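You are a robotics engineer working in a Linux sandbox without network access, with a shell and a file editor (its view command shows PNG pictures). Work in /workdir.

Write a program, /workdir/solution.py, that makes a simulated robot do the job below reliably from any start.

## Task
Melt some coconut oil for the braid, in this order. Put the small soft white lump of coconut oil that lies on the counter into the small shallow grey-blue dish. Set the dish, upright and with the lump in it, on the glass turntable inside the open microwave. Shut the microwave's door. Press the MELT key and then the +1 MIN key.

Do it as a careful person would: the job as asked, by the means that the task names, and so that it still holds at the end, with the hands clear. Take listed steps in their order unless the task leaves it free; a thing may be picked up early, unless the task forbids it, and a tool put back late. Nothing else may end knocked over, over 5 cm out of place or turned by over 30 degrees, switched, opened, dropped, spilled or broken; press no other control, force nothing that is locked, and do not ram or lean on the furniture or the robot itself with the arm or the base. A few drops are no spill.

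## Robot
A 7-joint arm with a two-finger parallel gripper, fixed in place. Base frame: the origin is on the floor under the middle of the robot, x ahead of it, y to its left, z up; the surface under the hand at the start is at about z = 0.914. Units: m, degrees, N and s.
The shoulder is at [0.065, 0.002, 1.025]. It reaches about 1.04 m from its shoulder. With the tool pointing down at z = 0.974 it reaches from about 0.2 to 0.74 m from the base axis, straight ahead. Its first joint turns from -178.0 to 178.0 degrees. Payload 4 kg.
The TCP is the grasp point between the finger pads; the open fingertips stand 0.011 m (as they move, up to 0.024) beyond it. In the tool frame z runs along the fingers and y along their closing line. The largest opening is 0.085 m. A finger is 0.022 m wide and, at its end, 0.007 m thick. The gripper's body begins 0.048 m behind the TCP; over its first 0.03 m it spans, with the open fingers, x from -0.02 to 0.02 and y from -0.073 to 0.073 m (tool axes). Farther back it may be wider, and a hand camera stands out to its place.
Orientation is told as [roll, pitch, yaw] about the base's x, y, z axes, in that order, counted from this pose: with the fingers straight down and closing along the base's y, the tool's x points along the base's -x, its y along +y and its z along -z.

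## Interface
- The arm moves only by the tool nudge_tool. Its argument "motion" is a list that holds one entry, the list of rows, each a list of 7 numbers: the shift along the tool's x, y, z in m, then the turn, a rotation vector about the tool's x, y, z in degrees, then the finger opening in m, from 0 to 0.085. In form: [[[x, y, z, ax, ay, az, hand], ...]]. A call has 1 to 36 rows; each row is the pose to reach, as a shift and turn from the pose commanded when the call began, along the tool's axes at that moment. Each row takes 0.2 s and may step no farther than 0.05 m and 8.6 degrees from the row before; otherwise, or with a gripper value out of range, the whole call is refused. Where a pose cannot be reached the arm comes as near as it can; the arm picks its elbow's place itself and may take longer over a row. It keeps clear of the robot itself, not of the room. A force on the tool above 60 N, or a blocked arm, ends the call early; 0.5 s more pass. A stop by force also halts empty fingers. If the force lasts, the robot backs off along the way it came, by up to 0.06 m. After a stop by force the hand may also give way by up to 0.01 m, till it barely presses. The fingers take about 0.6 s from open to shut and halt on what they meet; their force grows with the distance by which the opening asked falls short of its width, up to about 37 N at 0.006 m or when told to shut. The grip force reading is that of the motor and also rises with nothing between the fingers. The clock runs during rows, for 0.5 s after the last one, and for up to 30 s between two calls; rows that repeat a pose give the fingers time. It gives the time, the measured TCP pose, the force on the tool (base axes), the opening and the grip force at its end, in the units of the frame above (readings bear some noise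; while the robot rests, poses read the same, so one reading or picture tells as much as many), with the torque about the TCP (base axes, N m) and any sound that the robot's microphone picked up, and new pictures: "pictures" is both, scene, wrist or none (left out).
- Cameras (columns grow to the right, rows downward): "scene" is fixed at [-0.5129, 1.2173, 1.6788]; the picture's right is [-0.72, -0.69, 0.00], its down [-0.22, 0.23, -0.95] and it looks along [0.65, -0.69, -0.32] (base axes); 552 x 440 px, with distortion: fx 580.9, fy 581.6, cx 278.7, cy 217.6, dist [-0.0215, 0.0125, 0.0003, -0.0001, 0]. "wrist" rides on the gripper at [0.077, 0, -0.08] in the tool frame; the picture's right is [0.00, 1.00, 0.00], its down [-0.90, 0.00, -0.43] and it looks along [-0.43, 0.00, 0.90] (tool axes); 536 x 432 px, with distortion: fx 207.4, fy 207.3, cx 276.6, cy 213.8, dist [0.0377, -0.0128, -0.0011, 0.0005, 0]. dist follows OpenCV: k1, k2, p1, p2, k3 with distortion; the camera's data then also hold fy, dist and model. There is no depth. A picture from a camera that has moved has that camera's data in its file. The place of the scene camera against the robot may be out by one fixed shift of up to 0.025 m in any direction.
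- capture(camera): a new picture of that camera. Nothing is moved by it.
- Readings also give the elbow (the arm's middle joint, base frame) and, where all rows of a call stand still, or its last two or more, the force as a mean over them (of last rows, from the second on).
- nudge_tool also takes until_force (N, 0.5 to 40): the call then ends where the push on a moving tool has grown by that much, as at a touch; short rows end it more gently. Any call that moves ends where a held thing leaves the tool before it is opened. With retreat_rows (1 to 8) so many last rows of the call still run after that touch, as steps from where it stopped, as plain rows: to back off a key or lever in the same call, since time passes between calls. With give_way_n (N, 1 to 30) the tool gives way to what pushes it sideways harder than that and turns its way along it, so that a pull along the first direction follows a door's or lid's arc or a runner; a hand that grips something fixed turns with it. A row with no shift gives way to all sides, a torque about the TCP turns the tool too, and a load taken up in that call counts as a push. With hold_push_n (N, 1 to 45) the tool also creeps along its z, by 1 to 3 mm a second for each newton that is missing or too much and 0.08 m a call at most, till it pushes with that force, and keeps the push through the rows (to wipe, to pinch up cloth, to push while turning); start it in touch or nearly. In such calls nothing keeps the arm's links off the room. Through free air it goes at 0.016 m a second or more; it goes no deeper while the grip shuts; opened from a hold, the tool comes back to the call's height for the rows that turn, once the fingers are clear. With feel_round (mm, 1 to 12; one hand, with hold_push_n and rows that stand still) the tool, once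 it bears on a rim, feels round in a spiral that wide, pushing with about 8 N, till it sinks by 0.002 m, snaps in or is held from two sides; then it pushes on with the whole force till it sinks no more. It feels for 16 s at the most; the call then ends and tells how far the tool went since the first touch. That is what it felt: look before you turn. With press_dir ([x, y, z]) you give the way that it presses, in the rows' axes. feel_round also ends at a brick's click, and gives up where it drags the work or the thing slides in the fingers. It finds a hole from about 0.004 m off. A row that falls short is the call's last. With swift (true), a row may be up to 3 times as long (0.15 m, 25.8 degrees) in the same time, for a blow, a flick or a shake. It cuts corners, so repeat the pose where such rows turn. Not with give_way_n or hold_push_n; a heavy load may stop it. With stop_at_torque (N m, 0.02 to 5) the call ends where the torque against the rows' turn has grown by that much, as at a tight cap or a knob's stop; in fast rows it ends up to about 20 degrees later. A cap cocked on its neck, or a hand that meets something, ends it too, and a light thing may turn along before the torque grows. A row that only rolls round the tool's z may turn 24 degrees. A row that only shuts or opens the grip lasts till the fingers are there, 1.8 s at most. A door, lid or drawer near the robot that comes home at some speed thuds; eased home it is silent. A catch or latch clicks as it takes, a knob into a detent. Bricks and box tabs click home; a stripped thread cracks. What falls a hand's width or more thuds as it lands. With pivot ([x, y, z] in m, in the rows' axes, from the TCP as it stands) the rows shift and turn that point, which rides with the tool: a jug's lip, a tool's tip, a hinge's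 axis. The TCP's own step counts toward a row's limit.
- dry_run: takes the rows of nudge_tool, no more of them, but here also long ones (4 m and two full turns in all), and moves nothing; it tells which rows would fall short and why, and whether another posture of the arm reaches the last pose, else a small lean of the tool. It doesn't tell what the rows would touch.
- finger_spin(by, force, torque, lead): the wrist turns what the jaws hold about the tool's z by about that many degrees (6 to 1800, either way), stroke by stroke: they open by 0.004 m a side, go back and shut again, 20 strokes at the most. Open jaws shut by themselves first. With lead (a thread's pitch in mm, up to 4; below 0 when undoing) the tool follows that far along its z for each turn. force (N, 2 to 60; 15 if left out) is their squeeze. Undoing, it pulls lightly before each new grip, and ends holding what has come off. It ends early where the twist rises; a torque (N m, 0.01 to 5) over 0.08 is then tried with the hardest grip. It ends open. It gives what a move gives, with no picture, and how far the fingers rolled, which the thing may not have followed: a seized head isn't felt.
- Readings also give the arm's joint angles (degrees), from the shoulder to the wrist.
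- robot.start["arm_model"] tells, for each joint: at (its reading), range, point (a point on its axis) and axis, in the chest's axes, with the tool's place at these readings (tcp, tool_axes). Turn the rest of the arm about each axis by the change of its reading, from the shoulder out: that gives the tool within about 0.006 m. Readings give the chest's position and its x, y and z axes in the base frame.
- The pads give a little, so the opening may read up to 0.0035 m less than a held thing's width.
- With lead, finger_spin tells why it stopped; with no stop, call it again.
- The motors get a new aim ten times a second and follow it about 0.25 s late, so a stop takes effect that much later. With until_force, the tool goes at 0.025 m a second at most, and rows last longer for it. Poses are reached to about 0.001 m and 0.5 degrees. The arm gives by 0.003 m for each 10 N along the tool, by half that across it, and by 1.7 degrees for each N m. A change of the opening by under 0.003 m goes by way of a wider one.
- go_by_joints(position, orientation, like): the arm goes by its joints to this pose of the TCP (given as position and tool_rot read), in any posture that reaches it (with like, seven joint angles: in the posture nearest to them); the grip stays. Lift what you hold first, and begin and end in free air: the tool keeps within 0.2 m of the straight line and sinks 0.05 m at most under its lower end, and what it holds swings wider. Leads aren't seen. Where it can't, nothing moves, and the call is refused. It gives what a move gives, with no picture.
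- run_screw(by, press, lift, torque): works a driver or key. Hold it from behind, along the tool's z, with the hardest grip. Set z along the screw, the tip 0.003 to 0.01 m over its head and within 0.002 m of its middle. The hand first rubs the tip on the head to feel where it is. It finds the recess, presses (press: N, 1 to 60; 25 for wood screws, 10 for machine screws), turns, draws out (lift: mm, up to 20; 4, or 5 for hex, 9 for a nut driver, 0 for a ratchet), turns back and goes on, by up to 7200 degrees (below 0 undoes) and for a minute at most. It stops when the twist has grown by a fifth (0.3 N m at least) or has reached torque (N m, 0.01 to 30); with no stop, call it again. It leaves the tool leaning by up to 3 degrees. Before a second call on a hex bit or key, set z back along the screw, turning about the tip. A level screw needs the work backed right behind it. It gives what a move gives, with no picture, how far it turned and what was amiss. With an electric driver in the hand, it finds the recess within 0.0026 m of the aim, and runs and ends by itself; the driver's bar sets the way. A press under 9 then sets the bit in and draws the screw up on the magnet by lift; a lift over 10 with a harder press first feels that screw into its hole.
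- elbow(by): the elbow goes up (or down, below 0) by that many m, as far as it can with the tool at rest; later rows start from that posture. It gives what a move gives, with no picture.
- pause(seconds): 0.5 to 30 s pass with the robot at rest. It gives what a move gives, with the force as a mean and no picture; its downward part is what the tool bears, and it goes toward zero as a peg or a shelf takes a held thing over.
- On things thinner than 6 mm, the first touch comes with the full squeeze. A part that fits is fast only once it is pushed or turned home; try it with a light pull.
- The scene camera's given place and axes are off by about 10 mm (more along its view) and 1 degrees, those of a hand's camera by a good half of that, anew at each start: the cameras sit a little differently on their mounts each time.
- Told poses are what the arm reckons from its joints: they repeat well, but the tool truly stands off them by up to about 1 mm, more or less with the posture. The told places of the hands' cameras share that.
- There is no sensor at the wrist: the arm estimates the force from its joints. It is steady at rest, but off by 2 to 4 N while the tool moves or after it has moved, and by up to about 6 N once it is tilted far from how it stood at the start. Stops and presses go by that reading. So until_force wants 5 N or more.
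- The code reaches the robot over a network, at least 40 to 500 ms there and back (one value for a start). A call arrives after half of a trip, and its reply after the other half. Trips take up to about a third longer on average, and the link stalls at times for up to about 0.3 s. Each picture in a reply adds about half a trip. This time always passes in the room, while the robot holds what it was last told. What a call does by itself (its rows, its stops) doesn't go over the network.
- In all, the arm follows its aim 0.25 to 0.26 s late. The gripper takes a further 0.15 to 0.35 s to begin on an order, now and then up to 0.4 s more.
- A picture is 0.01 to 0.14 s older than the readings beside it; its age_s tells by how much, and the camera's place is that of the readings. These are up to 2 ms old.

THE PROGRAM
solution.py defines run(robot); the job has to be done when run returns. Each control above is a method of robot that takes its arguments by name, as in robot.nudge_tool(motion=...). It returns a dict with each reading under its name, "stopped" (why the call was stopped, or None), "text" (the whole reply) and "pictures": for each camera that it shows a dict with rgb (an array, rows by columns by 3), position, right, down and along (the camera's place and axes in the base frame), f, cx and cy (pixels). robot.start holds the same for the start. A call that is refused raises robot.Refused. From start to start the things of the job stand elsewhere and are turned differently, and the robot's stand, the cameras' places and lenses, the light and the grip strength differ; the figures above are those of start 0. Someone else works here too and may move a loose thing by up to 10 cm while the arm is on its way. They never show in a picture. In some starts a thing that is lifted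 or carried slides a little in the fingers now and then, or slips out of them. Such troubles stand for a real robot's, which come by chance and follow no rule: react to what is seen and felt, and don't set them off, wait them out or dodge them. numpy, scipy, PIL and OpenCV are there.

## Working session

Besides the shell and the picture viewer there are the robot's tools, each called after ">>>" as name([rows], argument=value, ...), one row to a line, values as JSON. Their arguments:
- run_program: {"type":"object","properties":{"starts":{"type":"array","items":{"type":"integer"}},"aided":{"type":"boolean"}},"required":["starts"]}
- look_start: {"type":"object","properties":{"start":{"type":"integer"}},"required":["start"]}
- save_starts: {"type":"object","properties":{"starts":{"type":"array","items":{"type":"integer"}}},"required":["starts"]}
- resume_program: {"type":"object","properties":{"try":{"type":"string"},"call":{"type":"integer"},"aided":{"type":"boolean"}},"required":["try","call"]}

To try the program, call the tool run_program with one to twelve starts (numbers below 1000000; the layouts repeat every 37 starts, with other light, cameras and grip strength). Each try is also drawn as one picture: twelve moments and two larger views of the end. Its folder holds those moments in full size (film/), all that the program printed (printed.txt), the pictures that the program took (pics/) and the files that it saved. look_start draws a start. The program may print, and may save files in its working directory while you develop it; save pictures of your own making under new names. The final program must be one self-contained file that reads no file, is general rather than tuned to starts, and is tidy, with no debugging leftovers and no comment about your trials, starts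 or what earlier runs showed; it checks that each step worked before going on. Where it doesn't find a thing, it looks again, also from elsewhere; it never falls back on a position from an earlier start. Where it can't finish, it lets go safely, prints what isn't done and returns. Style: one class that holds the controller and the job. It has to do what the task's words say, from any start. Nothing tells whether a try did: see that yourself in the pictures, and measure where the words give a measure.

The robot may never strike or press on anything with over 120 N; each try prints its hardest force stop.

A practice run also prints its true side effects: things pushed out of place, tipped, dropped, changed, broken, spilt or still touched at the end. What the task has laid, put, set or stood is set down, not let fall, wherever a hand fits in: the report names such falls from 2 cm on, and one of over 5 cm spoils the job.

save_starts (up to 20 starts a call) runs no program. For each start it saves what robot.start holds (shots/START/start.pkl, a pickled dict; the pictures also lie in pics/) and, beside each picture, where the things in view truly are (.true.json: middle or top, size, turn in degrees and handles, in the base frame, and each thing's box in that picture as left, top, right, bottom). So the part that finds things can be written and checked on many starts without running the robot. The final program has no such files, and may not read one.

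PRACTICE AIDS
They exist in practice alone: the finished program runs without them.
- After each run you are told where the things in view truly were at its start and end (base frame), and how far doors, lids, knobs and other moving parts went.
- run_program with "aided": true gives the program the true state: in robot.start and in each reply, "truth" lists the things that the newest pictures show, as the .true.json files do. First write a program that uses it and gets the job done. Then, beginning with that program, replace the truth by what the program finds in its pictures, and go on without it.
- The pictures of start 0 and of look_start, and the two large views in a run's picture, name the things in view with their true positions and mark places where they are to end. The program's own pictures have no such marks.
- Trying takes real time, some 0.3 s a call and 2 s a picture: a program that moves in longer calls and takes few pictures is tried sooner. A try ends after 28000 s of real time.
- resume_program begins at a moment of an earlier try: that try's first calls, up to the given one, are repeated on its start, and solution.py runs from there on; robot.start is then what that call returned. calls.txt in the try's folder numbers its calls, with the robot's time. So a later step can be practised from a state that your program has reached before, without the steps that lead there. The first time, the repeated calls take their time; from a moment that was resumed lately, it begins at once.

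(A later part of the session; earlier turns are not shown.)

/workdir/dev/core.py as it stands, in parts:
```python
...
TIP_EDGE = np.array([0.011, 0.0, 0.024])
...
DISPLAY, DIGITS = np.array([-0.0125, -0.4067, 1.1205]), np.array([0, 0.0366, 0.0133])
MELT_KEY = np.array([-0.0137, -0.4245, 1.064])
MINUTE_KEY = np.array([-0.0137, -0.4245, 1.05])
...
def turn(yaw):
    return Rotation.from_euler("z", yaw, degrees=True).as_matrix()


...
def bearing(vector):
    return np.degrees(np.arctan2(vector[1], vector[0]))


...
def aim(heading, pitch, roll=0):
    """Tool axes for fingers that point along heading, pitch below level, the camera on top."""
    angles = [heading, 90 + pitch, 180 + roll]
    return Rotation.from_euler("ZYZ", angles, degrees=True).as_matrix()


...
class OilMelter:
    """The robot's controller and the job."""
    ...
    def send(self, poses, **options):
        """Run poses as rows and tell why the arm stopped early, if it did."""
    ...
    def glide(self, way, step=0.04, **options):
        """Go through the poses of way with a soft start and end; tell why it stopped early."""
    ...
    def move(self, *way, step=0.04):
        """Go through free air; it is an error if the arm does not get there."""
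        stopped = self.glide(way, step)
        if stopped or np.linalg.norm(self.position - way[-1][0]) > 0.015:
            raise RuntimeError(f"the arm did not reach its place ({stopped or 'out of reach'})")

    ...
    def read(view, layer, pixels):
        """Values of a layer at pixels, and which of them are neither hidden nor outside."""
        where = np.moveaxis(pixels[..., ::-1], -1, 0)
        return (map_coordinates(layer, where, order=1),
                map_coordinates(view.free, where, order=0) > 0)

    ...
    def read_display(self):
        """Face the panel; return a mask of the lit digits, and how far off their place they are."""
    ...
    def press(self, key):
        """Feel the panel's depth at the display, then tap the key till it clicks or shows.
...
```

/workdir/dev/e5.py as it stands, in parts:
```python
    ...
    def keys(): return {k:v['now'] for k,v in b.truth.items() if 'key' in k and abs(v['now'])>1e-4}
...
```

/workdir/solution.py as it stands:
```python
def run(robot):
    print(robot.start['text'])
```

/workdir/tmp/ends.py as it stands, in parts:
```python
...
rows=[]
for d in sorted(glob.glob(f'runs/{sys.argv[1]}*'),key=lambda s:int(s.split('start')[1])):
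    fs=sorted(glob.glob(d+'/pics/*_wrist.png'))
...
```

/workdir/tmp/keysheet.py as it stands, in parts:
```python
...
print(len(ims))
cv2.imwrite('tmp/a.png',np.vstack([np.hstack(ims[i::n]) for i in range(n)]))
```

```bash
cd /workdir && cat > tmp/probe_static.py <<'EOF'

def run(robot):
    c = OilMelter.__new__(OilMelter)
    c.robot, c.reading, c.opening = robot, robot.start, 0.0
    c.origin, c.axes = np.zeros(3), np.eye(3)
    c.axes = turn(bearing(c.tool[:, 2]))
    ready0, tool = c.position, aim(0, 30)
    print(robot.start['position'], robot.start['tool_rot'], robot.start['joint angles'])
    way = c.tool.T @ [1.0, 0, 0]
    total = 0; old = None; lines = []
    for d in [0.005] + [0.0004] * 16 + [-0.0004] * 18:
        c.reading = r = robot.nudge_tool(motion=[[[*(d * way), 0, 0, 0, 0.0]] * 2], pictures='wrist')
        total += d
        key = [t for t in r['truth'] if t['name'] == 'one minute key']
        if d == 0.005: print(key)
        print(f"cmd {1000*total:5.1f} pos {np.round(1000*(c.position-ready0),1)} rot {r['tool_rot']} F {np.round(c.axes.T@r['wrist_force'],1)} {r.get('heard','')}", [(k, v) for k, v in key[0].items() if 'sl' in k or k in('joint','at','value')] if key else None)
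EOF
cat dev/core.py tmp/probe_static.py > solution.py
```

```text
(no output)
```

>>> resume_program(try="035_start552", call=73, aided=true)

```text
start 552: the program ran to its end; ended at 191 s after 35 calls; force stops 0; side effects: none; picture: runs/037_start552/film.png
truly, at the start (base frame, m): coconut oil lump middle [0.5, 0.05, 0.922]; melting dish middle [0.5, -0.062, 0.929], turned 180.0 degrees; microwave door middle [0.795, -0.336, 1.055], turned to 80.0 degrees (shut 0.0, open 100.0); melt key middle [0.403, -0.498, 1.064], slid to -0.0 (shut 0.0, open 0.002); one minute key middle [0.403, -0.498, 1.05], slid to -0.0 (shut 0.0, open 0.002); mug middle [0.73, 0.023, 0.961], turned -30.0 degrees
truly, at the end (base frame, m): microwave door middle [0.65, -0.511, 1.055], turned to -0.0 degrees (shut 0.0, open 100.0); melt key middle [0.403, -0.498, 1.064], slid to -0.0 (shut 0.0, open 0.002); one minute key middle [0.403, -0.498, 1.05], slid to -0.0 (shut 0.0, open 0.002); thirty second key middle [0.424, -0.498, 1.05], slid to -0.0 (shut 0.0, open 0.002); soften key middle [0.424, -0.498, 1.064], slid to -0.0 (shut 0.0, open 0.002); veg key middle [0.403, -0.498, 1.078], slid to -0.0 (shut 0.0, open 0.002); two key middle [0.424, -0.498, 1.03], slid to -0.0 (shut 0.0, open 0.002); plate key middle [0.424, -0.498, 1.078], slid to -0.0 (shut 0.0, open 0.002); pizza key middle [0.403, -0.498, 1.092], slid to -0.0 (shut 0.0, open 0.002); ten second key middle [0.445, -0.498, 1.05], slid to -0.0 (shut 0.0, open 0.002); five key middle [0.423, -0.498, 1.016], slid to -0.0 (shut 0.0, open 0.002); reheat key middle [0.445, -0.498, 1.064], slid to -0.0 (shut 0.0, open 0.002); potato key middle [0.424, -0.498, 1.092], slid to -0.0 (shut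 0.0, open 0.002); one key middle [0.445, -0.498, 1.03], slid to -0.0 (shut 0.0, open 0.002); drink key middle [0.445, -0.498, 1.078], slid to -0.0 (shut 0.0, open 0.002); four key middle [0.445, -0.498, 1.016], slid to -0.0 (shut 0.0, open 0.002)
truly, parts that move: microwave door turns from 0 (shut) to 100 (open) degrees: 80 at the start, -0 to 80 on the way, -0 at the end; melt key slides from 0 (shut) to 2 (open) mm: -0 at the start, -0 to -0 on the way, -0 at the end; one minute key slides from 0 (shut) to 2 (open) mm: -0 at the start, -0 to 1.5 on the way, -0 at the end; pizza key slides from 0 (shut) to 2 (open) mm: -0 at the start, -0 to -0 on the way, -0 at the end; potato key slides from 0 (shut) to 2 (open) mm: -0 at the start, -0 to -0 on the way, -0 at the end; veg key slides from 0 (shut) to 2 (open) mm: -0 at the start, -0 to -0 on the way, -0 at the end; popcorn key slides from 0 (shut) to 2 (open) mm: -0 at the start, -0 to -0 on the way, -0 at the end; plate key slides from 0 (shut) to 2 (open) mm: -0 at the start, -0 to -0 on the way, -0 at the end

cmd   5.4 pos [ 5.  -0.   0.4] rot [0.2, 60.0, 90.4] F [-0.8 -1.6  0.3]  []
cmd   5.8 pos [ 5.  -0.   0.6] rot [0.2, 60.0, 90.4] F [-0.2 -1.7  0.2]  []
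cmd   6.2 pos [ 6.  -0.4  0.5] rot [0.2, 60.0, 90.4] F [-0.3 -1.9  0.6]  []
cmd   6.6 pos [6.1 0.2 0.6] rot [0.2, 60.0, 90.5] F [-0.3 -1.3  0.3]  []
cmd   7.0 pos [ 6.1 -0.   1. ] rot [0.2, 60.0, 90.4] F [-0.7 -0.9  0.4]  []
cmd   7.4 pos [6.5 0.1 0.9] rot [0.2, 60.0, 90.5] F [-2.3  0.   0.8]  []
cmd   7.8 pos [7.2 0.1 1.3] rot [0.2, 60.0, 90.0] F [-2.3 -2.1  1.7]  []
cmd   8.2 pos [7.1 0.2 1.3] rot [0.2, 60.0, 90.0] F [-2.4 -2.3  1.5]  []
cmd   8.6 pos [7.1 0.2 1.3] rot [0.2, 60.0, 90.0] F [-2.1 -2.4  1.7]  []
cmd   9.0 pos [7.4 0.2 1.3] rot [0.2, 59.9, 90.0] F [-2.5 -1.1  1.4] click []
cmd   9.4 pos [7.7 0.2 1.3] rot [0.2, 59.9, 90.0] F [-2.7 -0.3  1.1]  []
cmd   9.8 pos [7.8 0.4 1.2] rot [0.2, 59.9, 90.0] F [-2.4  0.   1. ]  []
cmd  10.2 pos [8.  0.3 1.2] rot [0.2, 59.9, 90.1] F [-4.5 -0.4  0.8]  []
cmd  10.6 pos [8.  0.3 1.2] rot [0.2, 59.9, 90.1] F [-4.5 -0.1  0.6]  []
cmd  11.0 pos [8.  0.4 1.2] rot [0.2, 59.9, 90.0] F [-6.2 -1.6  0.1]  []
cmd  11.4 pos [8.  0.4 1.2] rot [0.2, 59.9, 90.0] F [-6.2 -1.5  0.2]  []
cmd  11.0 pos [8.  0.4 1.2] rot [0.2, 59.9, 90.0] F [-6.3 -1.3  0.3]  []
cmd  10.6 pos [8.  0.4 1.2] rot [0.2, 59.9, 90.0] F [-6.2 -1.6  0. ]  []
cmd  10.2 pos [7.9 0.4 1.2] rot [0.2, 59.9, 90.0] F [-3.5 -0.5  0.2]  []
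cmd   9.8 pos [7.9 0.4 1.2] rot [0.2, 59.9, 90.0] F [-3.4 -0.6  0.3]  []
cmd   9.4 pos [7.9 0.4 1.2] rot [0.2, 59.9, 90.0] F [-3.6 -0.2  0.2]  []
cmd   9.0 pos [7.4 0.4 1.2] rot [0.2, 60.0, 90.0] F [-2.4  0.6 -0.4]  []
cmd   8.6 pos [7.4 0.4 1.2] rot [0.2, 59.9, 90.0] F [-2.   0.1 -0.4]  []
cmd   8.2 pos [7.4 0.4 1.2] rot [0.2, 59.9, 90.0] F [-1.9  0.1 -0.5]  []
cmd   7.8 pos [6.9 0.3 1.1] rot [0.2, 60.0, 90.0] F [-1.7  0.4 -0.3]  []
cmd   7.4 pos [6.9 0.3 1.1] rot [0.2, 60.0, 90.0] F [-1.8  0.  -0.2]  []
cmd   7.0 pos [6.5 0.3 1.1] rot [0.2, 60.0, 90.0] F [-1.7  0.  -0.6]  []
cmd   6.6 pos [6.5 0.5 1.3] rot [0.2, 60.0, 90.0] F [-0.5  0.  -0.1]  []
cmd   6.2 pos [6.5 0.5 1.3] rot [0.2, 60.0, 90.0] F [-0.4  0.1 -0.2]  []
cmd   5.8 pos [5.7 0.3 0.5] rot [0.2, 60.0, 90.0] F [-0.9 -0.9 -0.9]  []
cmd   5.4 pos [5.7 0.4 0.7] rot [0.2, 60.0, 90.0] F [-0.3 -0.6 -0.6]  []
cmd   5.0 pos [4.6 0.6 0.5] rot [0.2, 60.0, 90.0] F [-1.   0.3 -0.1]  []
cmd   4.6 pos [4.6 0.6 0.5] rot [0.2, 60.0, 90.0] F [-1.2  0.5  0.2]  []
cmd   4.2 pos [4.6 0.6 0.5] rot [0.2, 60.0, 90.0] F [-0.9  0.3  0.2]  []
```

```bash
cd /workdir && cmp dev/core.py dev/final_035.py && cat > tmp/probe_many.py <<'EOF'

def ramp(first, last, step):
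    return list(np.arange(last, first - 1e-6, -step)[::-1])
REST = [-14, -10, -8.5, -8.5, -8.5, -8.5, -8.5]
STYLES = [
    ("cur", 30, REST + ramp(-6.5, 3.5, 2) + [3.5, -4.5, -12, -20]),
    ("long", 30, ramp(-18.5, 3.5, 2) + [3.5, -4.5, -12, -20]),
    ("G3", 30, ramp(-17, 4.5, 3) + [-4.5, -12, -20]),
    ("G5", 30, ramp(-15, 5, 5) + [-5, -15, -20]),
    ("flat", 18, ramp(-18.5, 3.5, 2) + [3.5, -4.5, -12, -20]),
    ("G9", 30, ramp(-13, 5, 9) + [5, -10, -20]),
]
def run(robot):
    c = OilMelter(robot)
    c.run()
    rng = np.random.default_rng(5)
    lines, shots = [], []
    _, offset = c.read_display()
    for name, pitch, rows in STYLES:
        tool = aim(0, pitch)
        over = lambda point, *depths: [(point + offset + [d / 1000, 0, 0] - tool @ TIP_EDGE, tool) for d in depths]
        c.move(*over(DISPLAY, -25, -10), step=0.02)
        c.glide(over(DISPLAY, 12), step=0.002, until_force=7)
        x = (c.position + tool @ TIP_EDGE)[0]
        stop, ten = np.array([x, -0.3821, 0.985]), np.array([x, -0.3821, 1.05])
        c.move(*over(DISPLAY, -20), *over(stop, -20), step=0.02)
        for _ in range(2):
            c.send(over(stop, *STYLES[1][2]))
        c.move(*over(ten, -20), step=0.02)
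        out = ''
        for n in range(40):
            st = c.send(over(ten + rng.uniform(-1, 1, 3) * [0, 0.0015, 0.001], *rows))
            out += str(str(c.reading.get('heard')).count('click')) + ('!' if st else '')
        lines.append(f"{name} {out}")
        c.move((DISPLAY + [-0.07, -0.005, -0.065], aim(0, 10)))
        shots.append(np.array(robot.capture(camera='wrist')['pictures']['wrist']['rgb'][50:150, 200:360]))
        open('taps.txt', 'w').write('\n'.join(lines) + '\n')
        cv2.imwrite('keys.png', np.hstack(shots)[..., ::-1])
EOF
cat dev/core.py tmp/probe_many.py > solution.py && python3 -m py_compile solution.py
```

```text
(no output)
```

>>> run_program(starts=[552,436,425,426,206,528,531,545,553,520], aided=true)

```text
start 552: the program ran to its end; ended at 1028 s after 369 calls; force stops 0; side effects: mw add10 was pressed out of turn; mw stop was pressed out of turn; picture: runs/038_start552/film.png
truly, at the start (base frame, m): coconut oil lump middle [0.5, 0.05, 0.922]; melting dish middle [0.5, -0.062, 0.929], turned 180.0 degrees; microwave door middle [0.795, -0.336, 1.055], turned to 80.0 degrees (shut 0.0, open 100.0); melt key middle [0.403, -0.498, 1.064], slid to -0.0 (shut 0.0, open 0.002); one minute key middle [0.403, -0.498, 1.05], slid to -0.0 (shut 0.0, open 0.002); mug middle [0.73, 0.023, 0.961], turned -30.0 degrees
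truly, at the end (base frame, m): coconut oil lump middle [0.655, -0.639, 0.976]; melting dish middle [0.65, -0.637, 0.975], turned 165.0 degrees; microwave door middle [0.65, -0.511, 1.055], turned to -0.0 degrees (shut 0.0, open 100.0); melt key middle [0.403, -0.498, 1.064], slid to -0.0 (shut 0.0, open 0.002); one minute key middle [0.403, -0.498, 1.05], slid to -0.0 (shut 0.0, open 0.002); thirty second key middle [0.424, -0.498, 1.05], slid to -0.0 (shut 0.0, open 0.002); soften key middle [0.424, -0.498, 1.064], slid to -0.0 (shut 0.0, open 0.002); plate key middle [0.424, -0.498, 1.078], slid to -0.0 (shut 0.0, open 0.002); veg key middle [0.403, -0.498, 1.078], slid to -0.0 (shut 0.0, open 0.002); two key middle [0.424, -0.498, 1.03], slid to -0.0 (shut 0.0, open 0.002); three key middle [0.402, -0.498, 1.03], slid to -0.0 (shut 0.0, open 0.002); ten second key middle [0.445, -0.498, 1.05], slid to -0.0 (shut 0.0, open 0.002); reheat key middle [0.445, -0.498, 1.064], slid to -0.0 (shut 0.0, open 0.002); potato key middle [0.424, -0.498, 1.092], slid to -0.0 (shut 0.0, open 0.002); drink key middle [0.445, -0.498, 1.078], slid to -0.0 (shut 0.0, open 0.002); one key middle [0.445, -0.498, 1.03], slid to -0.0 (shut 0.0, open 0.002)
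truly, parts that move: microwave door turns from 0 (shut) to 100 (open) degrees: 80 at the start, -0 to 80 on the way, -0 at the end; melt key slides from 0 (shut) to 2 (open) mm: -0 at the start, -0 to -0 on the way, -0 at the end; one minute key slides from 0 (shut) to 2 (open) mm: -0 at the start, -0 to -0 on the way, -0 at the end; pizza key slides from 0 (shut) to 2 (open) mm: -0 at the start, -0 to -0 on the way, -0 at the end; potato key slides from 0 (shut) to 2 (open) mm: -0 at the start, -0 to -0 on the way, -0 at the end; veg key slides from 0 (shut) to 2 (open) mm: -0 at the start, -0 to -0 on the way, -0 at the end; popcorn key slides from 0 (shut) to 2 (open) mm: -0 at the start, -0 to -0 on the way, -0 at the end; plate key slides from 0 (shut) to 2 (open) mm: -0 at the start, -0 to -0 on the way, -0 at the end

start 436: the program ran to its end; ended at 1150 s after 366 calls; force stops 0; side effects: mw add10 was pressed out of turn; mw stop was pressed out of turn; picture: runs/038_start436/film.png
truly, at the start (base frame, m): coconut oil lump middle [0.5, -0.05, 0.922]; melting dish middle [0.54, -0.236, 0.929], turned 2.0 degrees; plate glass top [0.648, -0.775, 0.96], turned -180.0 degrees; microwave door middle [0.795, -0.436, 1.055], turned to 80.0 degrees (shut 0.0, open 100.0); melt key middle [0.403, -0.598, 1.064], slid to -0.0 (shut 0.0, open 0.002); one minute key middle [0.403, -0.598, 1.05], slid to -0.0 (shut 0.0, open 0.002); mug middle [0.73, -0.073, 0.961], turned -30.0 degrees; oil dish middle [0.73, 0.102, 0.937], turned 180.0 degrees
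truly, at the end (base frame, m): melting dish middle [0.646, -0.737, 0.975], turned -9.0 degrees; microwave door middle [0.65, -0.611, 1.055], turned to -0.0 degrees (shut 0.0, open 100.0); melt key middle [0.403, -0.598, 1.064], slid to -0.0 (shut 0.0, open 0.002); one minute key middle [0.402, -0.598, 1.05], slid to -0.0 (shut 0.0, open 0.002); thirty second key middle [0.424, -0.598, 1.05], slid to -0.0 (shut 0.0, open 0.002); soften key middle [0.424, -0.598, 1.064], slid to -0.0 (shut 0.0, open 0.002); plate key middle [0.424, -0.598, 1.078], slid to -0.0 (shut 0.0, open 0.002); veg key middle [0.403, -0.598, 1.078], slid to -0.0 (shut 0.0, open 0.002); two key middle [0.424, -0.598, 1.03], slid to -0.0 (shut 0.0, open 0.002); three key middle [0.402, -0.598, 1.03], slid to -0.0 (shut 0.0, open 0.002); ten second key middle [0.445, -0.598, 1.05], slid to -0.0 (shut 0.0, open 0.002); reheat key middle [0.445, -0.598, 1.064], slid to -0.0 (shut 0.0, open 0.002); potato key middle [0.424, -0.598, 1.092], slid to -0.0 (shut 0.0, open 0.002); pizza key middle [0.403, -0.598, 1.092], slid to -0.0 (shut 0.0, open 0.002); drink key middle [0.445, -0.598, 1.078], slid to -0.0 (shut 0.0, open 0.002); one key middle [0.445, -0.598, 1.03], slid to -0.0 (shut 0.0, open 0.002)
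truly, parts that move: microwave door turns from 0 (shut) to 100 (open) degrees: 80 at the start, -0 to 80 on the way, -0 at the end; melt key slides from 0 (shut) to 2 (open) mm: -0 at the start, -0 to -0 on the way, -0 at the end; one minute key slides from 0 (shut) to 2 (open) mm: -0 at the start, -0 to -0 on the way, -0 at the end; pizza key slides from 0 (shut) to 2 (open) mm: -0 at the start, -0 to -0 on the way, -0 at the end; potato key slides from 0 (shut) to 2 (open) mm: -0 at the start, -0 to -0 on the way, -0 at the end; veg key slides from 0 (shut) to 2 (open) mm: -0 at the start, -0 to -0 on the way, -0 at the end; popcorn key slides from 0 (shut) to 2 (open) mm: -0 at the start, -0 to -0 on the way, -0 at the end; plate key slides from 0 (shut) to 2 (open) mm: -0 at the start, -0 to -0 on the way, -0 at the end

start 425: the program ran to its end; ended at 1073 s after 364 calls; force stops 0; side effects: mw add10 was pressed out of turn; mw stop was pressed out of turn; picture: runs/038_start425/film.png
truly, at the start (base frame, m): coconut oil lump middle [0.389, 0.247, 0.922]; melting dish middle [0.453, -0.006, 0.929], turned 137.0 degrees; plate glass top [1.007, -0.16, 0.96], turned -135.0 degrees; microwave door middle [0.87, 0.184, 1.055], turned to 80.0 degrees (shut 0.0, open 100.0); mug middle [0.538, 0.304, 0.961], turned 15.0 degrees; potato key middle [0.722, -0.194, 1.092], slid to -0.0 (shut 0.0, open 0.002); plate key middle [0.722, -0.194, 1.078], slid to -0.0 (shut 0.0, open 0.002); thirty second key middle [0.722, -0.194, 1.05], slid to -0.0 (shut 0.0, open 0.002); popcorn key middle [0.737, -0.179, 1.092], slid to -0.0 (shut 0.0, open 0.002); reheat key middle [0.737, -0.179, 1.064], slid to -0.0 (shut 0.0, open 0.002);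 ten second key middle [0.737, -0.179, 1.05], slid to -0.0 (shut 0.0, open 0.002); five key middle [0.722, -0.194, 1.016], slid to -0.0 (shut 0.0, open 0.002); one key middle [0.737, -0.179, 1.03], slid to -0.0 (shut 0.0, open 0.002); start key middle [0.707, -0.209, 0.985], slid to -0.0 (shut 0.0, open 0.002); eight key middle [0.722, -0.194, 1.0], slid to -0.0 (shut 0.0, open 0.002); four key middle [0.737, -0.179, 1.016], slid to -0.0 (shut 0.0, open 0.002)
truly, at the end (base frame, m): melting dish middle [0.98, -0.134, 0.975], turned 166.0 degrees; microwave door middle [0.892, -0.043, 1.055], turned to -0.0 degrees (shut 0.0, open 100.0); melt key middle [0.707, -0.209, 1.064], slid to -0.0 (shut 0.0, open 0.002); one minute key middle [0.707, -0.209, 1.05], slid to -0.0 (shut 0.0, open 0.002); thirty second key middle [0.722, -0.194, 1.05], slid to -0.0 (shut 0.0, open 0.002); soften key middle [0.722, -0.194, 1.064], slid to -0.0 (shut 0.0, open 0.002); plate key middle [0.722, -0.194, 1.078], slid to -0.0 (shut 0.0, open 0.002); two key middle [0.722, -0.194, 1.03], slid to -0.0 (shut 0.0, open 0.002); veg key middle [0.707, -0.209, 1.078], slid to -0.0 (shut 0.0, open 0.002); three key middle [0.707, -0.209, 1.03], slid to -0.0 (shut 0.0, open 0.002); ten second key middle [0.737, -0.179, 1.05], slid to -0.0 (shut 0.0, open 0.002); reheat key middle [0.737, -0.179, 1.064], slid to -0.0 (shut 0.0, open 0.002); drink key middle [0.737, -0.179, 1.078], slid to -0.0 (shut 0.0, open 0.002); one key middle [0.737, -0.179, 1.03], slid to -0.0 (shut 0.0, open 0.002); potato key middle [0.723, -0.194, 1.092], slid to -0.0 (shut 0.0, open 0.002); pizza key middle [0.708, -0.209, 1.092], slid to -0.0 (shut 0.0, open 0.002)
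truly, parts that move: microwave door turns from 0 (shut) to 100 (open) degrees: 80 at the start, -0 to 80 on the way, -0 at the end; potato key slides from 0 (shut) to 2 (open) mm: -0 at the start, -0 to -0 on the way, -0 at the end; plate key slides from 0 (shut) to 2 (open) mm: -0 at the start, -0 to -0 on the way, -0 at the end; thirty second key slides from 0 (shut) to 2 (open) mm: -0 at the start, -0 to -0 on the way, -0 at the end; popcorn key slides from 0 (shut) to 2 (open) mm: -0 at the start, -0 to -0 on the way, -0 at the end; reheat key slides from 0 (shut) to 2 (open) mm: -0 at the start, -0 to -0 on the way, -0 at the end; ten second key slides from 0 (shut) to 2 (open) mm: -0 at the start, -0 to -0 on the way, -0 at the end; five key slides from 0 (shut) to 2 (open) mm: -0 at the start, -0 to -0 on the way, -0 at the end

start 426: the program ran to its end; ended at 1036 s after 368 calls; force stops 0; side effects: mw add10 was pressed out of turn; mw stop was pressed out of turn; picture: runs/038_start426/film.png
truly, at the start (base frame, m): coconut oil lump middle [0.389, 0.247, 0.922]; melting dish middle [0.542, 0.095, 0.929], turned -135.0 degrees; plate glass top [1.007, -0.16, 0.96], turned -135.0 degrees; microwave door middle [0.87, 0.184, 1.055], turned to 80.0 degrees (shut 0.0, open 100.0); melt key middle [0.707, -0.209, 1.064], slid to -0.0 (shut 0.0, open 0.002); one minute key middle [0.707, -0.209, 1.05], slid to -0.0 (shut 0.0, open 0.002); pizza key middle [0.707, -0.209, 1.092], slid to -0.0 (shut 0.0, open 0.002); veg key middle [0.707, -0.209, 1.078], slid to -0.0 (shut 0.0, open 0.002); plate key middle [0.722, -0.194, 1.078], slid to -0.0 (shut 0.0, open 0.002); soften key middle [0.722, -0.194, 1.064], slid to -0.0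 (shut 0.0, open 0.002); thirty second key middle [0.722, -0.194, 1.05], slid to -0.0 (shut 0.0, open 0.002); popcorn key middle [0.737, -0.179, 1.092], slid to -0.0 (shut 0.0, open 0.002); drink key middle [0.737, -0.179, 1.078], slid to -0.0 (shut 0.0, open 0.002); reheat key middle [0.737, -0.179, 1.064], slid to -0.0 (shut 0.0, open 0.002); ten second key middle [0.737, -0.179, 1.05], slid to -0.0 (shut 0.0, open 0.002); nine key middle [0.707, -0.209, 1.0], slid to -0.0 (shut 0.0, open 0.002)
truly, at the end (base frame, m): melting dish middle [0.98, -0.134, 0.975], turned -132.0 degrees; microwave door middle [0.892, -0.043, 1.055], turned to -0.0 degrees (shut 0.0, open 100.0); melt key middle [0.707, -0.209, 1.064], slid to -0.0 (shut 0.0, open 0.002); one minute key middle [0.707, -0.209, 1.05], slid to -0.0 (shut 0.0, open 0.002); thirty second key middle [0.722, -0.194, 1.05], slid to -0.0 (shut 0.0, open 0.002); soften key middle [0.722, -0.194, 1.064], slid to -0.0 (shut 0.0, open 0.002); plate key middle [0.722, -0.194, 1.078], slid to -0.0 (shut 0.0, open 0.002); two key middle [0.722, -0.194, 1.03], slid to -0.0 (shut 0.0, open 0.002); veg key middle [0.707, -0.209, 1.078], slid to -0.0 (shut 0.0, open 0.002); three key middle [0.707, -0.209, 1.03], slid to -0.0 (shut 0.0, open 0.002); ten second key middle [0.737, -0.179, 1.05], slid to -0.0 (shut 0.0, open 0.002); reheat key middle [0.737, -0.179, 1.064], slid to -0.0 (shut 0.0, open 0.002); one key middle [0.737, -0.179, 1.03], slid to -0.0 (shut 0.0, open 0.002); potato key middle [0.723, -0.194, 1.092], slid to -0.0 (shut 0.0, open 0.002); drink key middle [0.737, -0.179, 1.078], slid to -0.0 (shut 0.0, open 0.002); pizza key middle [0.708, -0.209, 1.092], slid to -0.0 (shut 0.0, open 0.002)
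truly, parts that move: microwave door turns from 0 (shut) to 100 (open) degrees: 80 at the start, -0 to 80 on the way, -0 at the end; melt key slides from 0 (shut) to 2 (open) mm: -0 at the start, -0 to -0 on the way, -0 at the end; one minute key slides from 0 (shut) to 2 (open) mm: -0 at the start, -0 to -0 on the way, -0 at the end; pizza key slides from 0 (shut) to 2 (open) mm: -0 at the start, -0 to -0 on the way, -0 at the end; veg key slides from 0 (shut) to 2 (open) mm: -0 at the start, -0 to -0 on the way, -0 at the end; plate key slides from 0 (shut) to 2 (open) mm: -0 at the start, -0 to -0 on the way, -0 at the end; soften key slides from 0 (shut) to 2 (open) mm: -0 at the start, -0 to -0 on the way, -0 at the end; thirty second key slides from 0 (shut) to 2 (open) mm: -0 at the start, -0 to -0 on the way, -0 at the end

start 206: the program ran to its end; ended at 1168 s after 370 calls; force stops 0; side effects: mw add10 was pressed out of turn; mw stop was pressed out of turn; picture: runs/038_start206/film.png
truly, at the start (base frame, m): coconut oil lump middle [0.5, -0.05, 0.922]; melting dish middle [0.454, -0.2, 0.929], turned 180.0 degrees; plate glass top [0.648, -0.775, 0.96], turned -180.0 degrees; microwave door middle [0.795, -0.436, 1.055], turned to 80.0 degrees (shut 0.0, open 100.0); melt key middle [0.403, -0.598, 1.064], slid to -0.0 (shut 0.0, open 0.002); one minute key middle [0.403, -0.598, 1.05], slid to -0.0 (shut 0.0, open 0.002); mug middle [0.685, -0.115, 0.961], turned -30.0 degrees; oil dish middle [0.684, 0.06, 0.937], turned 180.0 degrees; coconut oil lid middle [0.674, 0.2, 0.991], turned -90.0 degrees; coconut oil jar middle [0.674, 0.2, 0.954], turned -90.0 degrees; oil brush middle [0.774, -0.035, 0.918], turned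 -177.0 degrees
truly, at the end (base frame, m): coconut oil lump middle [0.662, -0.747, 0.976]; melting dish middle [0.655, -0.734, 0.975], turned -175.0 degrees; microwave door middle [0.65, -0.611, 1.055], turned to -0.0 degrees (shut 0.0, open 100.0); melt key middle [0.403, -0.598, 1.064], slid to -0.0 (shut 0.0, open 0.002); one minute key middle [0.402, -0.598, 1.05], slid to -0.0 (shut 0.0, open 0.002); thirty second key middle [0.424, -0.598, 1.05], slid to -0.0 (shut 0.0, open 0.002); soften key middle [0.424, -0.598, 1.064], slid to -0.0 (shut 0.0, open 0.002); plate key middle [0.424, -0.598, 1.078], slid to -0.0 (shut 0.0, open 0.002); two key middle [0.424, -0.598, 1.03], slid to -0.0 (shut 0.0, open 0.002); ten second key middle [0.445, -0.598, 1.05], slid to -0.0 (shut 0.0, open 0.002); reheat key middle [0.445, -0.598, 1.064], slid to -0.0 (shut 0.0, open 0.002); veg key middle [0.403, -0.598, 1.078], slid to -0.0 (shut 0.0, open 0.002); three key middle [0.402, -0.598, 1.03], slid to -0.0 (shut 0.0, open 0.002); drink key middle [0.445, -0.598, 1.078], slid to -0.0 (shut 0.0, open 0.002); one key middle [0.445, -0.598, 1.03], slid to -0.0 (shut 0.0, open 0.002); potato key middle [0.424, -0.598, 1.092], slid to -0.0 (shut 0.0, open 0.002)
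truly, parts that move: microwave door turns from 0 (shut) to 100 (open) degrees: 80 at the start, -0 to 80 on the way, -0 at the end; melt key slides from 0 (shut) to 2 (open) mm: -0 at the start, -0 to -0 on the way, -0 at the end; one minute key slides from 0 (shut) to 2 (open) mm: -0 at the start, -0 to -0 on the way, -0 at the end; pizza key slides from 0 (shut) to 2 (open) mm: -0 at the start, -0 to -0 on the way, -0 at the end; potato key slides from 0 (shut) to 2 (open) mm: -0 at the start, -0 to -0 on the way, -0 at the end; veg key slides from 0 (shut) to 2 (open) mm: -0 at the start, -0 to -0 on the way, -0 at the end; popcorn key slides from 0 (shut) to 2 (open) mm: -0 at the start, -0 to -0 on the way, -0 at the end; plate key slides from 0 (shut) to 2 (open) mm: -0 at the start, -0 to -0 on the way, -0 at the end

start 528: the program ran to its end; ended at 1170 s after 404 calls; force stops 0; side effects: mw add10 was pressed out of turn; mw stop was pressed out of turn; picture: runs/038_start528/film.png
truly, at the start (base frame, m): coconut oil lump middle [0.4, 0.15, 0.922]; melting dish middle [0.379, 0.013, 0.929], turned 92.0 degrees; plate glass top [0.548, -0.575, 0.96], turned -180.0 degrees; microwave door middle [0.695, -0.236, 1.055], turned to 80.0 degrees (shut 0.0, open 100.0); melt key middle [0.303, -0.398, 1.064], slid to -0.0 (shut 0.0, open 0.002); mug middle [0.63, 0.13, 0.961], turned -30.0 degrees; popcorn key middle [0.345, -0.398, 1.092], slid to -0.0 (shut 0.0, open 0.002); drink key middle [0.345, -0.398, 1.078], slid to -0.0 (shut 0.0, open 0.002); potato key middle [0.324, -0.398, 1.092], slid to -0.0 (shut 0.0, open 0.002); plate key middle [0.324, -0.398, 1.078], slid to -0.0 (shut 0.0, open 0.002); reheat key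 middle [0.345, -0.398, 1.064], slid to -0.0 (shut 0.0, open 0.002); pizza key middle [0.303, -0.398, 1.092], slid to -0.0 (shut 0.0, open 0.002); soften key middle [0.324, -0.398, 1.064], slid to -0.0 (shut 0.0, open 0.002); ten second key middle [0.345, -0.398, 1.05], slid to -0.0 (shut 0.0, open 0.002); veg key middle [0.303, -0.398, 1.078], slid to -0.0 (shut 0.0, open 0.002); thirty second key middle [0.324, -0.398, 1.05], slid to -0.0 (shut 0.0, open 0.002)
truly, at the end (base frame, m): melting dish middle [0.548, -0.538, 0.975], turned 83.0 degrees; microwave door middle [0.55, -0.411, 1.055], turned to -0.0 degrees (shut 0.0, open 100.0); melt key middle [0.303, -0.398, 1.064], slid to -0.0 (shut 0.0, open 0.002); one minute key middle [0.302, -0.398, 1.05], slid to -0.0 (shut 0.0, open 0.002); thirty second key middle [0.324, -0.398, 1.05], slid to -0.0 (shut 0.0, open 0.002); soften key middle [0.324, -0.398, 1.064], slid to -0.0 (shut 0.0, open 0.002); plate key middle [0.324, -0.398, 1.078], slid to -0.0 (shut 0.0, open 0.002); two key middle [0.324, -0.398, 1.03], slid to -0.0 (shut 0.0, open 0.002); veg key middle [0.303, -0.398, 1.078], slid to -0.0 (shut 0.0, open 0.002); three key middle [0.302, -0.398, 1.03], slid to -0.0 (shut 0.0, open 0.002); ten second key middle [0.345, -0.398, 1.05], slid to -0.0 (shut 0.0, open 0.002); reheat key middle [0.345, -0.398, 1.064], slid to -0.0 (shut 0.0, open 0.002); drink key middle [0.345, -0.398, 1.078], slid to -0.0 (shut 0.0, open 0.002); potato key middle [0.324, -0.398, 1.092], slid to -0.0 (shut 0.0, open 0.002); one key middle [0.345, -0.398, 1.03], slid to -0.0 (shut 0.0, open 0.002); pizza key middle [0.303, -0.398, 1.092], slid to -0.0 (shut 0.0, open 0.002)
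truly, parts that move: microwave door turns from 0 (shut) to 100 (open) degrees: 80 at the start, -0 to 80 on the way, -0 at the end; melt key slides from 0 (shut) to 2 (open) mm: -0 at the start, -0 to -0 on the way, -0 at the end; popcorn key slides from 0 (shut) to 2 (open) mm: -0 at the start, -0 to -0 on the way, -0 at the end; drink key slides from 0 (shut) to 2 (open) mm: -0 at the start, -0 to -0 on the way, -0 at the end; potato key slides from 0 (shut) to 2 (open) mm: -0 at the start, -0 to -0 on the way, -0 at the end; plate key slides from 0 (shut) to 2 (open) mm: -0 at the start, -0 to -0 on the way, -0 at the end; reheat key slides from 0 (shut) to 2 (open) mm: -0 at the start, -0 to -0 on the way, -0 at the end; pizza key slides from 0 (shut) to 2 (open) mm: -0 at the start, -0 to -0 on the way, -0 at the end

start 531: the program ran to its end; ended at 1017 s after 367 calls; force stops 0; side effects: mw add10 was pressed out of turn; mw stop was pressed out of turn; picture: runs/038_start531/film.png
truly, at the start (base frame, m): coconut oil lump middle [0.45, -0.1, 0.922]; melting dish middle [0.526, -0.383, 0.929], turned -89.0 degrees; plate glass top [0.598, -0.825, 0.96], turned -180.0 degrees; microwave door middle [0.745, -0.486, 1.055], turned to 80.0 degrees (shut 0.0, open 100.0); mug middle [0.68, -0.207, 0.961], turned -30.0 degrees; oil dish middle [0.68, -0.032, 0.937], turned 180.0 degrees; coconut oil lid middle [0.67, 0.108, 0.991], turned -90.0 degrees; oil brush middle [0.77, -0.127, 0.918], turned -177.0 degrees; coconut oil jar middle [0.67, 0.108, 0.954], turned -90.0 degrees; teaspoon middle [0.7, 0.173, 0.921], turned -176.0 degrees; oil bottle cap middle [0.85, 0.078, 1.049], turned -100.0 degrees; coconut oil bottle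 middle [0.85, 0.078, 0.984], turned -100.0 degrees
truly, at the end (base frame, m): melting dish middle [0.598, -0.786, 0.975], turned -97.0 degrees; microwave door middle [0.6, -0.661, 1.055], turned to -0.0 degrees (shut 0.0, open 100.0); melt key middle [0.353, -0.648, 1.064], slid to -0.0 (shut 0.0, open 0.002); one minute key middle [0.352, -0.648, 1.05], slid to -0.0 (shut 0.0, open 0.002); thirty second key middle [0.374, -0.648, 1.05], slid to -0.0 (shut 0.0, open 0.002); soften key middle [0.374, -0.648, 1.064], slid to -0.0 (shut 0.0, open 0.002); plate key middle [0.374, -0.648, 1.078], slid to -0.0 (shut 0.0, open 0.002); veg key middle [0.353, -0.648, 1.078], slid to -0.0 (shut 0.0, open 0.002); two key middle [0.374, -0.648, 1.03], slid to -0.0 (shut 0.0, open 0.002); three key middle [0.352, -0.648, 1.03], slid to -0.0 (shut 0.0, open 0.002); ten second key middle [0.395, -0.648, 1.05], slid to -0.0 (shut 0.0, open 0.002); reheat key middle [0.395, -0.648, 1.064], slid to -0.0 (shut 0.0, open 0.002); potato key middle [0.374, -0.648, 1.092], slid to -0.0 (shut 0.0, open 0.002); drink key middle [0.395, -0.648, 1.078], slid to -0.0 (shut 0.0, open 0.002); pizza key middle [0.353, -0.648, 1.092], slid to -0.0 (shut 0.0, open 0.002); one key middle [0.395, -0.648, 1.03], slid to -0.0 (shut 0.0, open 0.002)
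truly, parts that move: microwave door turns from 0 (shut) to 100 (open) degrees: 80 at the start, -0 to 80 on the way, -0 at the end; melt key slides from 0 (shut) to 2 (open) mm: -0 at the start, -0 to -0 on the way, -0 at the end; one minute key slides from 0 (shut) to 2 (open) mm: -0 at the start, -0 to -0 on the way, -0 at the end; pizza key slides from 0 (shut) to 2 (open) mm: -0 at the start, -0 to -0 on the way, -0 at the end; potato key slides from 0 (shut) to 2 (open) mm: -0 at the start, -0 to -0 on the way, -0 at the end; popcorn key slides from 0 (shut) to 2 (open) mm: -0 at the start, -0 to -0 on the way, -0 at the end; veg key slides from 0 (shut) to 2 (open) mm: -0 at the start, -0 to -0 on the way, -0 at the end; drink key slides from 0 (shut) to 2 (open) mm: -0 at the start, -0 to -0 on the way, -0 at the end

start 545: the program ran to its end; ended at 1075 s after 370 calls; force stops 0; side effects: mw add10 was pressed out of turn; mw stop was pressed out of turn; picture: runs/038_start545/film.png
truly, at the start (base frame, m): coconut oil lump middle [0.55, -0.1, 0.922]; melting dish middle [0.55, -0.313, 0.929], turned 180.0 degrees; microwave door middle [0.845, -0.486, 1.055], turned to 80.0 degrees (shut 0.0, open 100.0); oil dish middle [0.78, -0.053, 0.937], turned 180.0 degrees; coconut oil lid middle [0.77, 0.087, 0.991], turned -90.0 degrees; mug middle [0.78, -0.228, 0.961], turned -30.0 degrees; top kitchen chest drawer middle [0.594, -0.096, 0.784], slid to 0.0 (shut 0.0, open 0.455); coconut oil jar middle [0.77, 0.087, 0.954], turned -90.0 degrees; oil brush middle [0.87, -0.148, 0.918], turned -177.0 degrees; teaspoon middle [0.8, 0.152, 0.921], turned -176.0 degrees
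truly, at the end (base frame, m): coconut oil lump middle [0.699, -0.795, 0.979]; melting dish middle [0.693, -0.775, 0.975], turned 178.0 degrees; microwave door middle [0.7, -0.661, 1.055], turned to -0.0 degrees (shut 0.0, open 100.0); melt key middle [0.453, -0.648, 1.064], slid to -0.0 (shut 0.0, open 0.002); one minute key middle [0.453, -0.648, 1.05], slid to -0.0 (shut 0.0, open 0.002); thirty second key middle [0.474, -0.648, 1.05], slid to -0.0 (shut 0.0, open 0.002); soften key middle [0.474, -0.648, 1.064], slid to -0.0 (shut 0.0, open 0.002); plate key middle [0.474, -0.648, 1.078], slid to -0.0 (shut 0.0, open 0.002); two key middle [0.474, -0.648, 1.03], slid to -0.0 (shut 0.0, open 0.002); ten second key middle [0.495, -0.648, 1.05], slid to -0.0 (shut 0.0, open 0.002); veg key middle [0.453, -0.648, 1.078], slid to -0.0 (shut 0.0, open 0.002); reheat key middle [0.495, -0.648, 1.064], slid to -0.0 (shut 0.0, open 0.002); three key middle [0.452, -0.648, 1.03], slid to -0.0 (shut 0.0, open 0.002); drink key middle [0.495, -0.648, 1.078], slid to -0.0 (shut 0.0, open 0.002); one key middle [0.495, -0.648, 1.03], slid to -0.0 (shut 0.0, open 0.002); potato key middle [0.474, -0.648, 1.092], slid to -0.0 (shut 0.0, open 0.002)
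truly, parts that move: microwave door turns from 0 (shut) to 100 (open) degrees: 80 at the start, -0 to 80 on the way, -0 at the end; top kitchen chest drawer slides from 0 (shut) to 455 (open) mm: 0 at the start, 0 to 0 on the way, 0 at the end; melt key slides from 0 (shut) to 2 (open) mm: -0 at the start, -0 to -0 on the way, -0 at the end; popcorn key slides from 0 (shut) to 2 (open) mm: -0 at the start, -0 to -0 on the way, -0 at the end; potato key slides from 0 (shut) to 2 (open) mm: -0 at the start, -0 to -0 on the way, -0 at the end; pizza key slides from 0 (shut) to 2 (open) mm: -0 at the start, -0 to -0 on the way, -0 at the end; drink key slides from 0 (shut) to 2 (open) mm: -0 at the start, -0 to -0 on the way, -0 at the end; plate key slides from 0 (shut) to 2 (open) mm: -0 at the start, -0 to -0 on the way, -0 at the end

start 553: the program ran to its end; ended at 1038 s after 368 calls; force stops 0; side effects: mw add10 was pressed out of turn; mw stop was pressed out of turn; picture: runs/038_start553/film.png
truly, at the start (base frame, m): coconut oil lump middle [0.46, 0.177, 0.922]; melting dish middle [0.581, 0.094, 0.929], turned 44.0 degrees; plate glass top [1.077, -0.231, 0.96], turned -135.0 degrees; microwave door middle [0.941, 0.113, 1.055], turned to 80.0 degrees (shut 0.0, open 100.0)
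truly, at the end (base frame, m): coconut oil lump middle [1.057, -0.201, 0.976]; melting dish middle [1.042, -0.197, 0.975], turned 53.0 degrees; microwave door middle [0.962, -0.114, 1.055], turned to -0.0 degrees (shut 0.0, open 100.0); melt key middle [0.778, -0.279, 1.064], slid to -0.0 (shut 0.0, open 0.002); one minute key middle [0.778, -0.28, 1.05], slid to -0.0 (shut 0.0, open 0.002); thirty second key middle [0.793, -0.265, 1.05], slid to -0.0 (shut 0.0, open 0.002); soften key middle [0.793, -0.264, 1.064], slid to -0.0 (shut 0.0, open 0.002); plate key middle [0.793, -0.264, 1.078], slid to -0.0 (shut 0.0, open 0.002); two key middle [0.793, -0.265, 1.03], slid to -0.0 (shut 0.0, open 0.002); veg key middle [0.778, -0.279, 1.078], slid to -0.0 (shut 0.0, open 0.002); three key middle [0.778, -0.28, 1.03], slid to -0.0 (shut 0.0, open 0.002); ten second key middle [0.808, -0.25, 1.05], slid to -0.0 (shut 0.0, open 0.002); reheat key middle [0.808, -0.25, 1.064], slid to -0.0 (shut 0.0, open 0.002); drink key middle [0.808, -0.249, 1.078], slid to -0.0 (shut 0.0, open 0.002); potato key middle [0.793, -0.264, 1.092], slid to -0.0 (shut 0.0, open 0.002); one key middle [0.808, -0.25, 1.03], slid to -0.0 (shut 0.0, open 0.002)
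truly, parts that move: microwave door turns from 0 (shut) to 100 (open) degrees: 80 at the start, -0 to 80 on the way, -0 at the end; melt key slides from 0 (shut) to 2 (open) mm: -0 at the start, -0 to -0 on the way, -0 at the end; one minute key slides from 0 (shut) to 2 (open) mm: -0 at the start, -0 to -0 on the way, -0 at the end; popcorn key slides from 0 (shut) to 2 (open) mm: -0 at the start, -0 to -0 on the way, -0 at the end; potato key slides from 0 (shut) to 2 (open) mm: -0 at the start, -0 to -0 on the way, -0 at the end; pizza key slides from 0 (shut) to 2 (open) mm: -0 at the start, -0 to -0 on the way, -0 at the end; drink key slides from 0 (shut) to 2 (open) mm: -0 at the start, -0 to -0 on the way, -0 at the end; plate key slides from 0 (shut) to 2 (open) mm: -0 at the start, -0 to -0 on the way, -0 at the end

start 520: the program ran to its end; ended at 1025 s after 371 calls; force stops 0; side effects: mw add10 was pressed out of turn; mw stop was pressed out of turn; picture: runs/038_start520/film.png
truly, at the start (base frame, m): coconut oil lump middle [0.1, 0.55, 0.922]; melting dish middle [0.27, 0.632, 0.929], turned -178.0 degrees; plate glass top [0.825, 0.698, 0.96], turned -90.0 degrees; microwave door middle [0.486, 0.845, 1.055], turned to 80.0 degrees (shut 0.0, open 100.0); melt key middle [0.648, 0.453, 1.064], slid to -0.0 (shut 0.0, open 0.002); one minute key middle [0.648, 0.453, 1.05], slid to -0.0 (shut 0.0, open 0.002)
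truly, at the end (base frame, m): coconut oil lump middle [0.774, 0.704, 0.976]; melting dish middle [0.77, 0.696, 0.975], turned 166.0 degrees; microwave door middle [0.661, 0.7, 1.055], turned to -0.0 degrees (shut 0.0, open 100.0); melt key middle [0.648, 0.453, 1.064], slid to -0.0 (shut 0.0, open 0.002); one minute key middle [0.648, 0.453, 1.05], slid to -0.0 (shut 0.0, open 0.002); thirty second key middle [0.648, 0.474, 1.05], slid to -0.0 (shut 0.0, open 0.002); soften key middle [0.648, 0.474, 1.064], slid to -0.0 (shut 0.0, open 0.002); plate key middle [0.648, 0.474, 1.078], slid to -0.0 (shut 0.0, open 0.002); two key middle [0.648, 0.474, 1.03], slid to -0.0 (shut 0.0, open 0.002); veg key middle [0.648, 0.453, 1.078], slid to -0.0 (shut 0.0, open 0.002); three key middle [0.648, 0.452, 1.03], slid to -0.0 (shut 0.0, open 0.002); ten second key middle [0.648, 0.495, 1.05], slid to -0.0 (shut 0.0, open 0.002); reheat key middle [0.648, 0.495, 1.064], slid to -0.0 (shut 0.0, open 0.002); potato key middle [0.648, 0.474, 1.092], slid to -0.0 (shut 0.0, open 0.002); drink key middle [0.648, 0.495, 1.078], slid to -0.0 (shut 0.0, open 0.002); one key middle [0.648, 0.495, 1.03], slid to -0.0 (shut 0.0, open 0.002)
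truly, parts that move: microwave door turns from 0 (shut) to 100 (open) degrees: 80 at the start, -0 to 80 on the way, -0 at the end; melt key slides from 0 (shut) to 2 (open) mm: -0 at the start, -0 to -0 on the way, -0 at the end; one minute key slides from 0 (shut) to 2 (open) mm: -0 at the start, -0 to -0 on the way, -0 at the end; freezer door turns from 0 (shut) to 87 (open) degrees: 0 at the start, 0 to 0 on the way, 0 at the end; pizza key slides from 0 (shut) to 2 (open) mm: -0 at the start, -0 to -0 on the way, -0 at the end; potato key slides from 0 (shut) to 2 (open) mm: -0 at the start, -0 to -0 on the way, -0 at the end; veg key slides from 0 (shut) to 2 (open) mm: -0 at the start, -0 to -0 on the way, -0 at the end; plate key slides from 0 (shut) to 2 (open) mm: -0 at the start, -0 to -0 on the way, -0 at the end
```

```bash
cd /workdir && cp dev/core.py solution.py; cat > tmp/tapsheet.py <<'EOF'
import sys,glob,cv2,numpy as np,collections
rows=[]; tot=collections.defaultdict(collections.Counter)
for d in sorted(glob.glob(f'runs/{sys.argv[1]}*')):
    try: im=cv2.imread(d+'/keys.png'); L=open(d+'/taps.txt').read().split('\n')[:-1]
    except Exception as e: print(d,e); continue
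    print(d.split('start')[1], ' | '.join(l.split()[0]+' '+','.join(f'{k}x{v}' for k,v in sorted(collections.Counter(l.split()[1]).items()) if k!='1') for l in L))
    for l in L: tot[l.split()[0]].update(l.split()[1])
    cv2.putText(im,d.split('start')[1],(2,14),0,.5,(0,255,255),1); rows.append(im)
w=max(r.shape[1] for r in rows)
cv2.imwrite('tmp/a.png',np.vstack([np.pad(r,((0,0),(0,w-r.shape[1]),(0,0))) for r in rows]))
for k,v in tot.items(): print(k,dict(v))
EOF
python3 tmp/tapsheet.py $(ls runs | tail -1 | cut -c1-3)
```

```text
206 cur  | long  | G3  | G5  | flat  | G9 2x1
425 cur  | long  | G3  | G5  | flat  | G9 2x4
426 cur  | long  | G3  | G5  | flat  | G9 2x3
436 cur  | long  | G3  | G5 3x1 | flat  | G9 2x1
520 cur  | long 2x1 | G3  | G5 2x1 | flat  | G9 2x7,3x1,4x3
528 cur  | long  | G3 2x1 | G5  | flat  | G9 2x6
531 cur  | long  | G3  | G5 2x1 | flat  | G9 2x9
545 cur  | long  | G3  | G5 2x1 | flat  | G9 2x3
552 cur  | long  | G3  | G5 2x1 | flat  | G9 2x4
553 cur  | long  | G3  | G5  | flat  | G9 2x5
cur {'1': 400}
long {'1': 399, '2': 1}
G3 {'1': 399, '2': 1}
G5 {'1': 395, '3': 1, '2': 4}
flat {'1': 400}
G9 {'1': 353, '2': 43, '3': 1, '4': 3}
```

View /workdir/tmp/a.png

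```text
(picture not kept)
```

```bash
cd /workdir && cmp solution.py dev/core.py && cat > tmp/probe_redo.py <<'EOF'

def run(robot):
    c = OilMelter(robot)
    c.opening = 0.0
    c.axes = turn(-90)
    c.origin = np.array([0.4025, -0.498, 1.064]) - c.axes @ MELT_KEY
    read = c.read_display
    c.read_display = lambda: (read()[0], np.zeros(3))
    c.press(MELT_KEY)
    c.press(MINUTE_KEY)
EOF
cat dev/core.py tmp/probe_redo.py > solution.py
```

```text
(no output)
```

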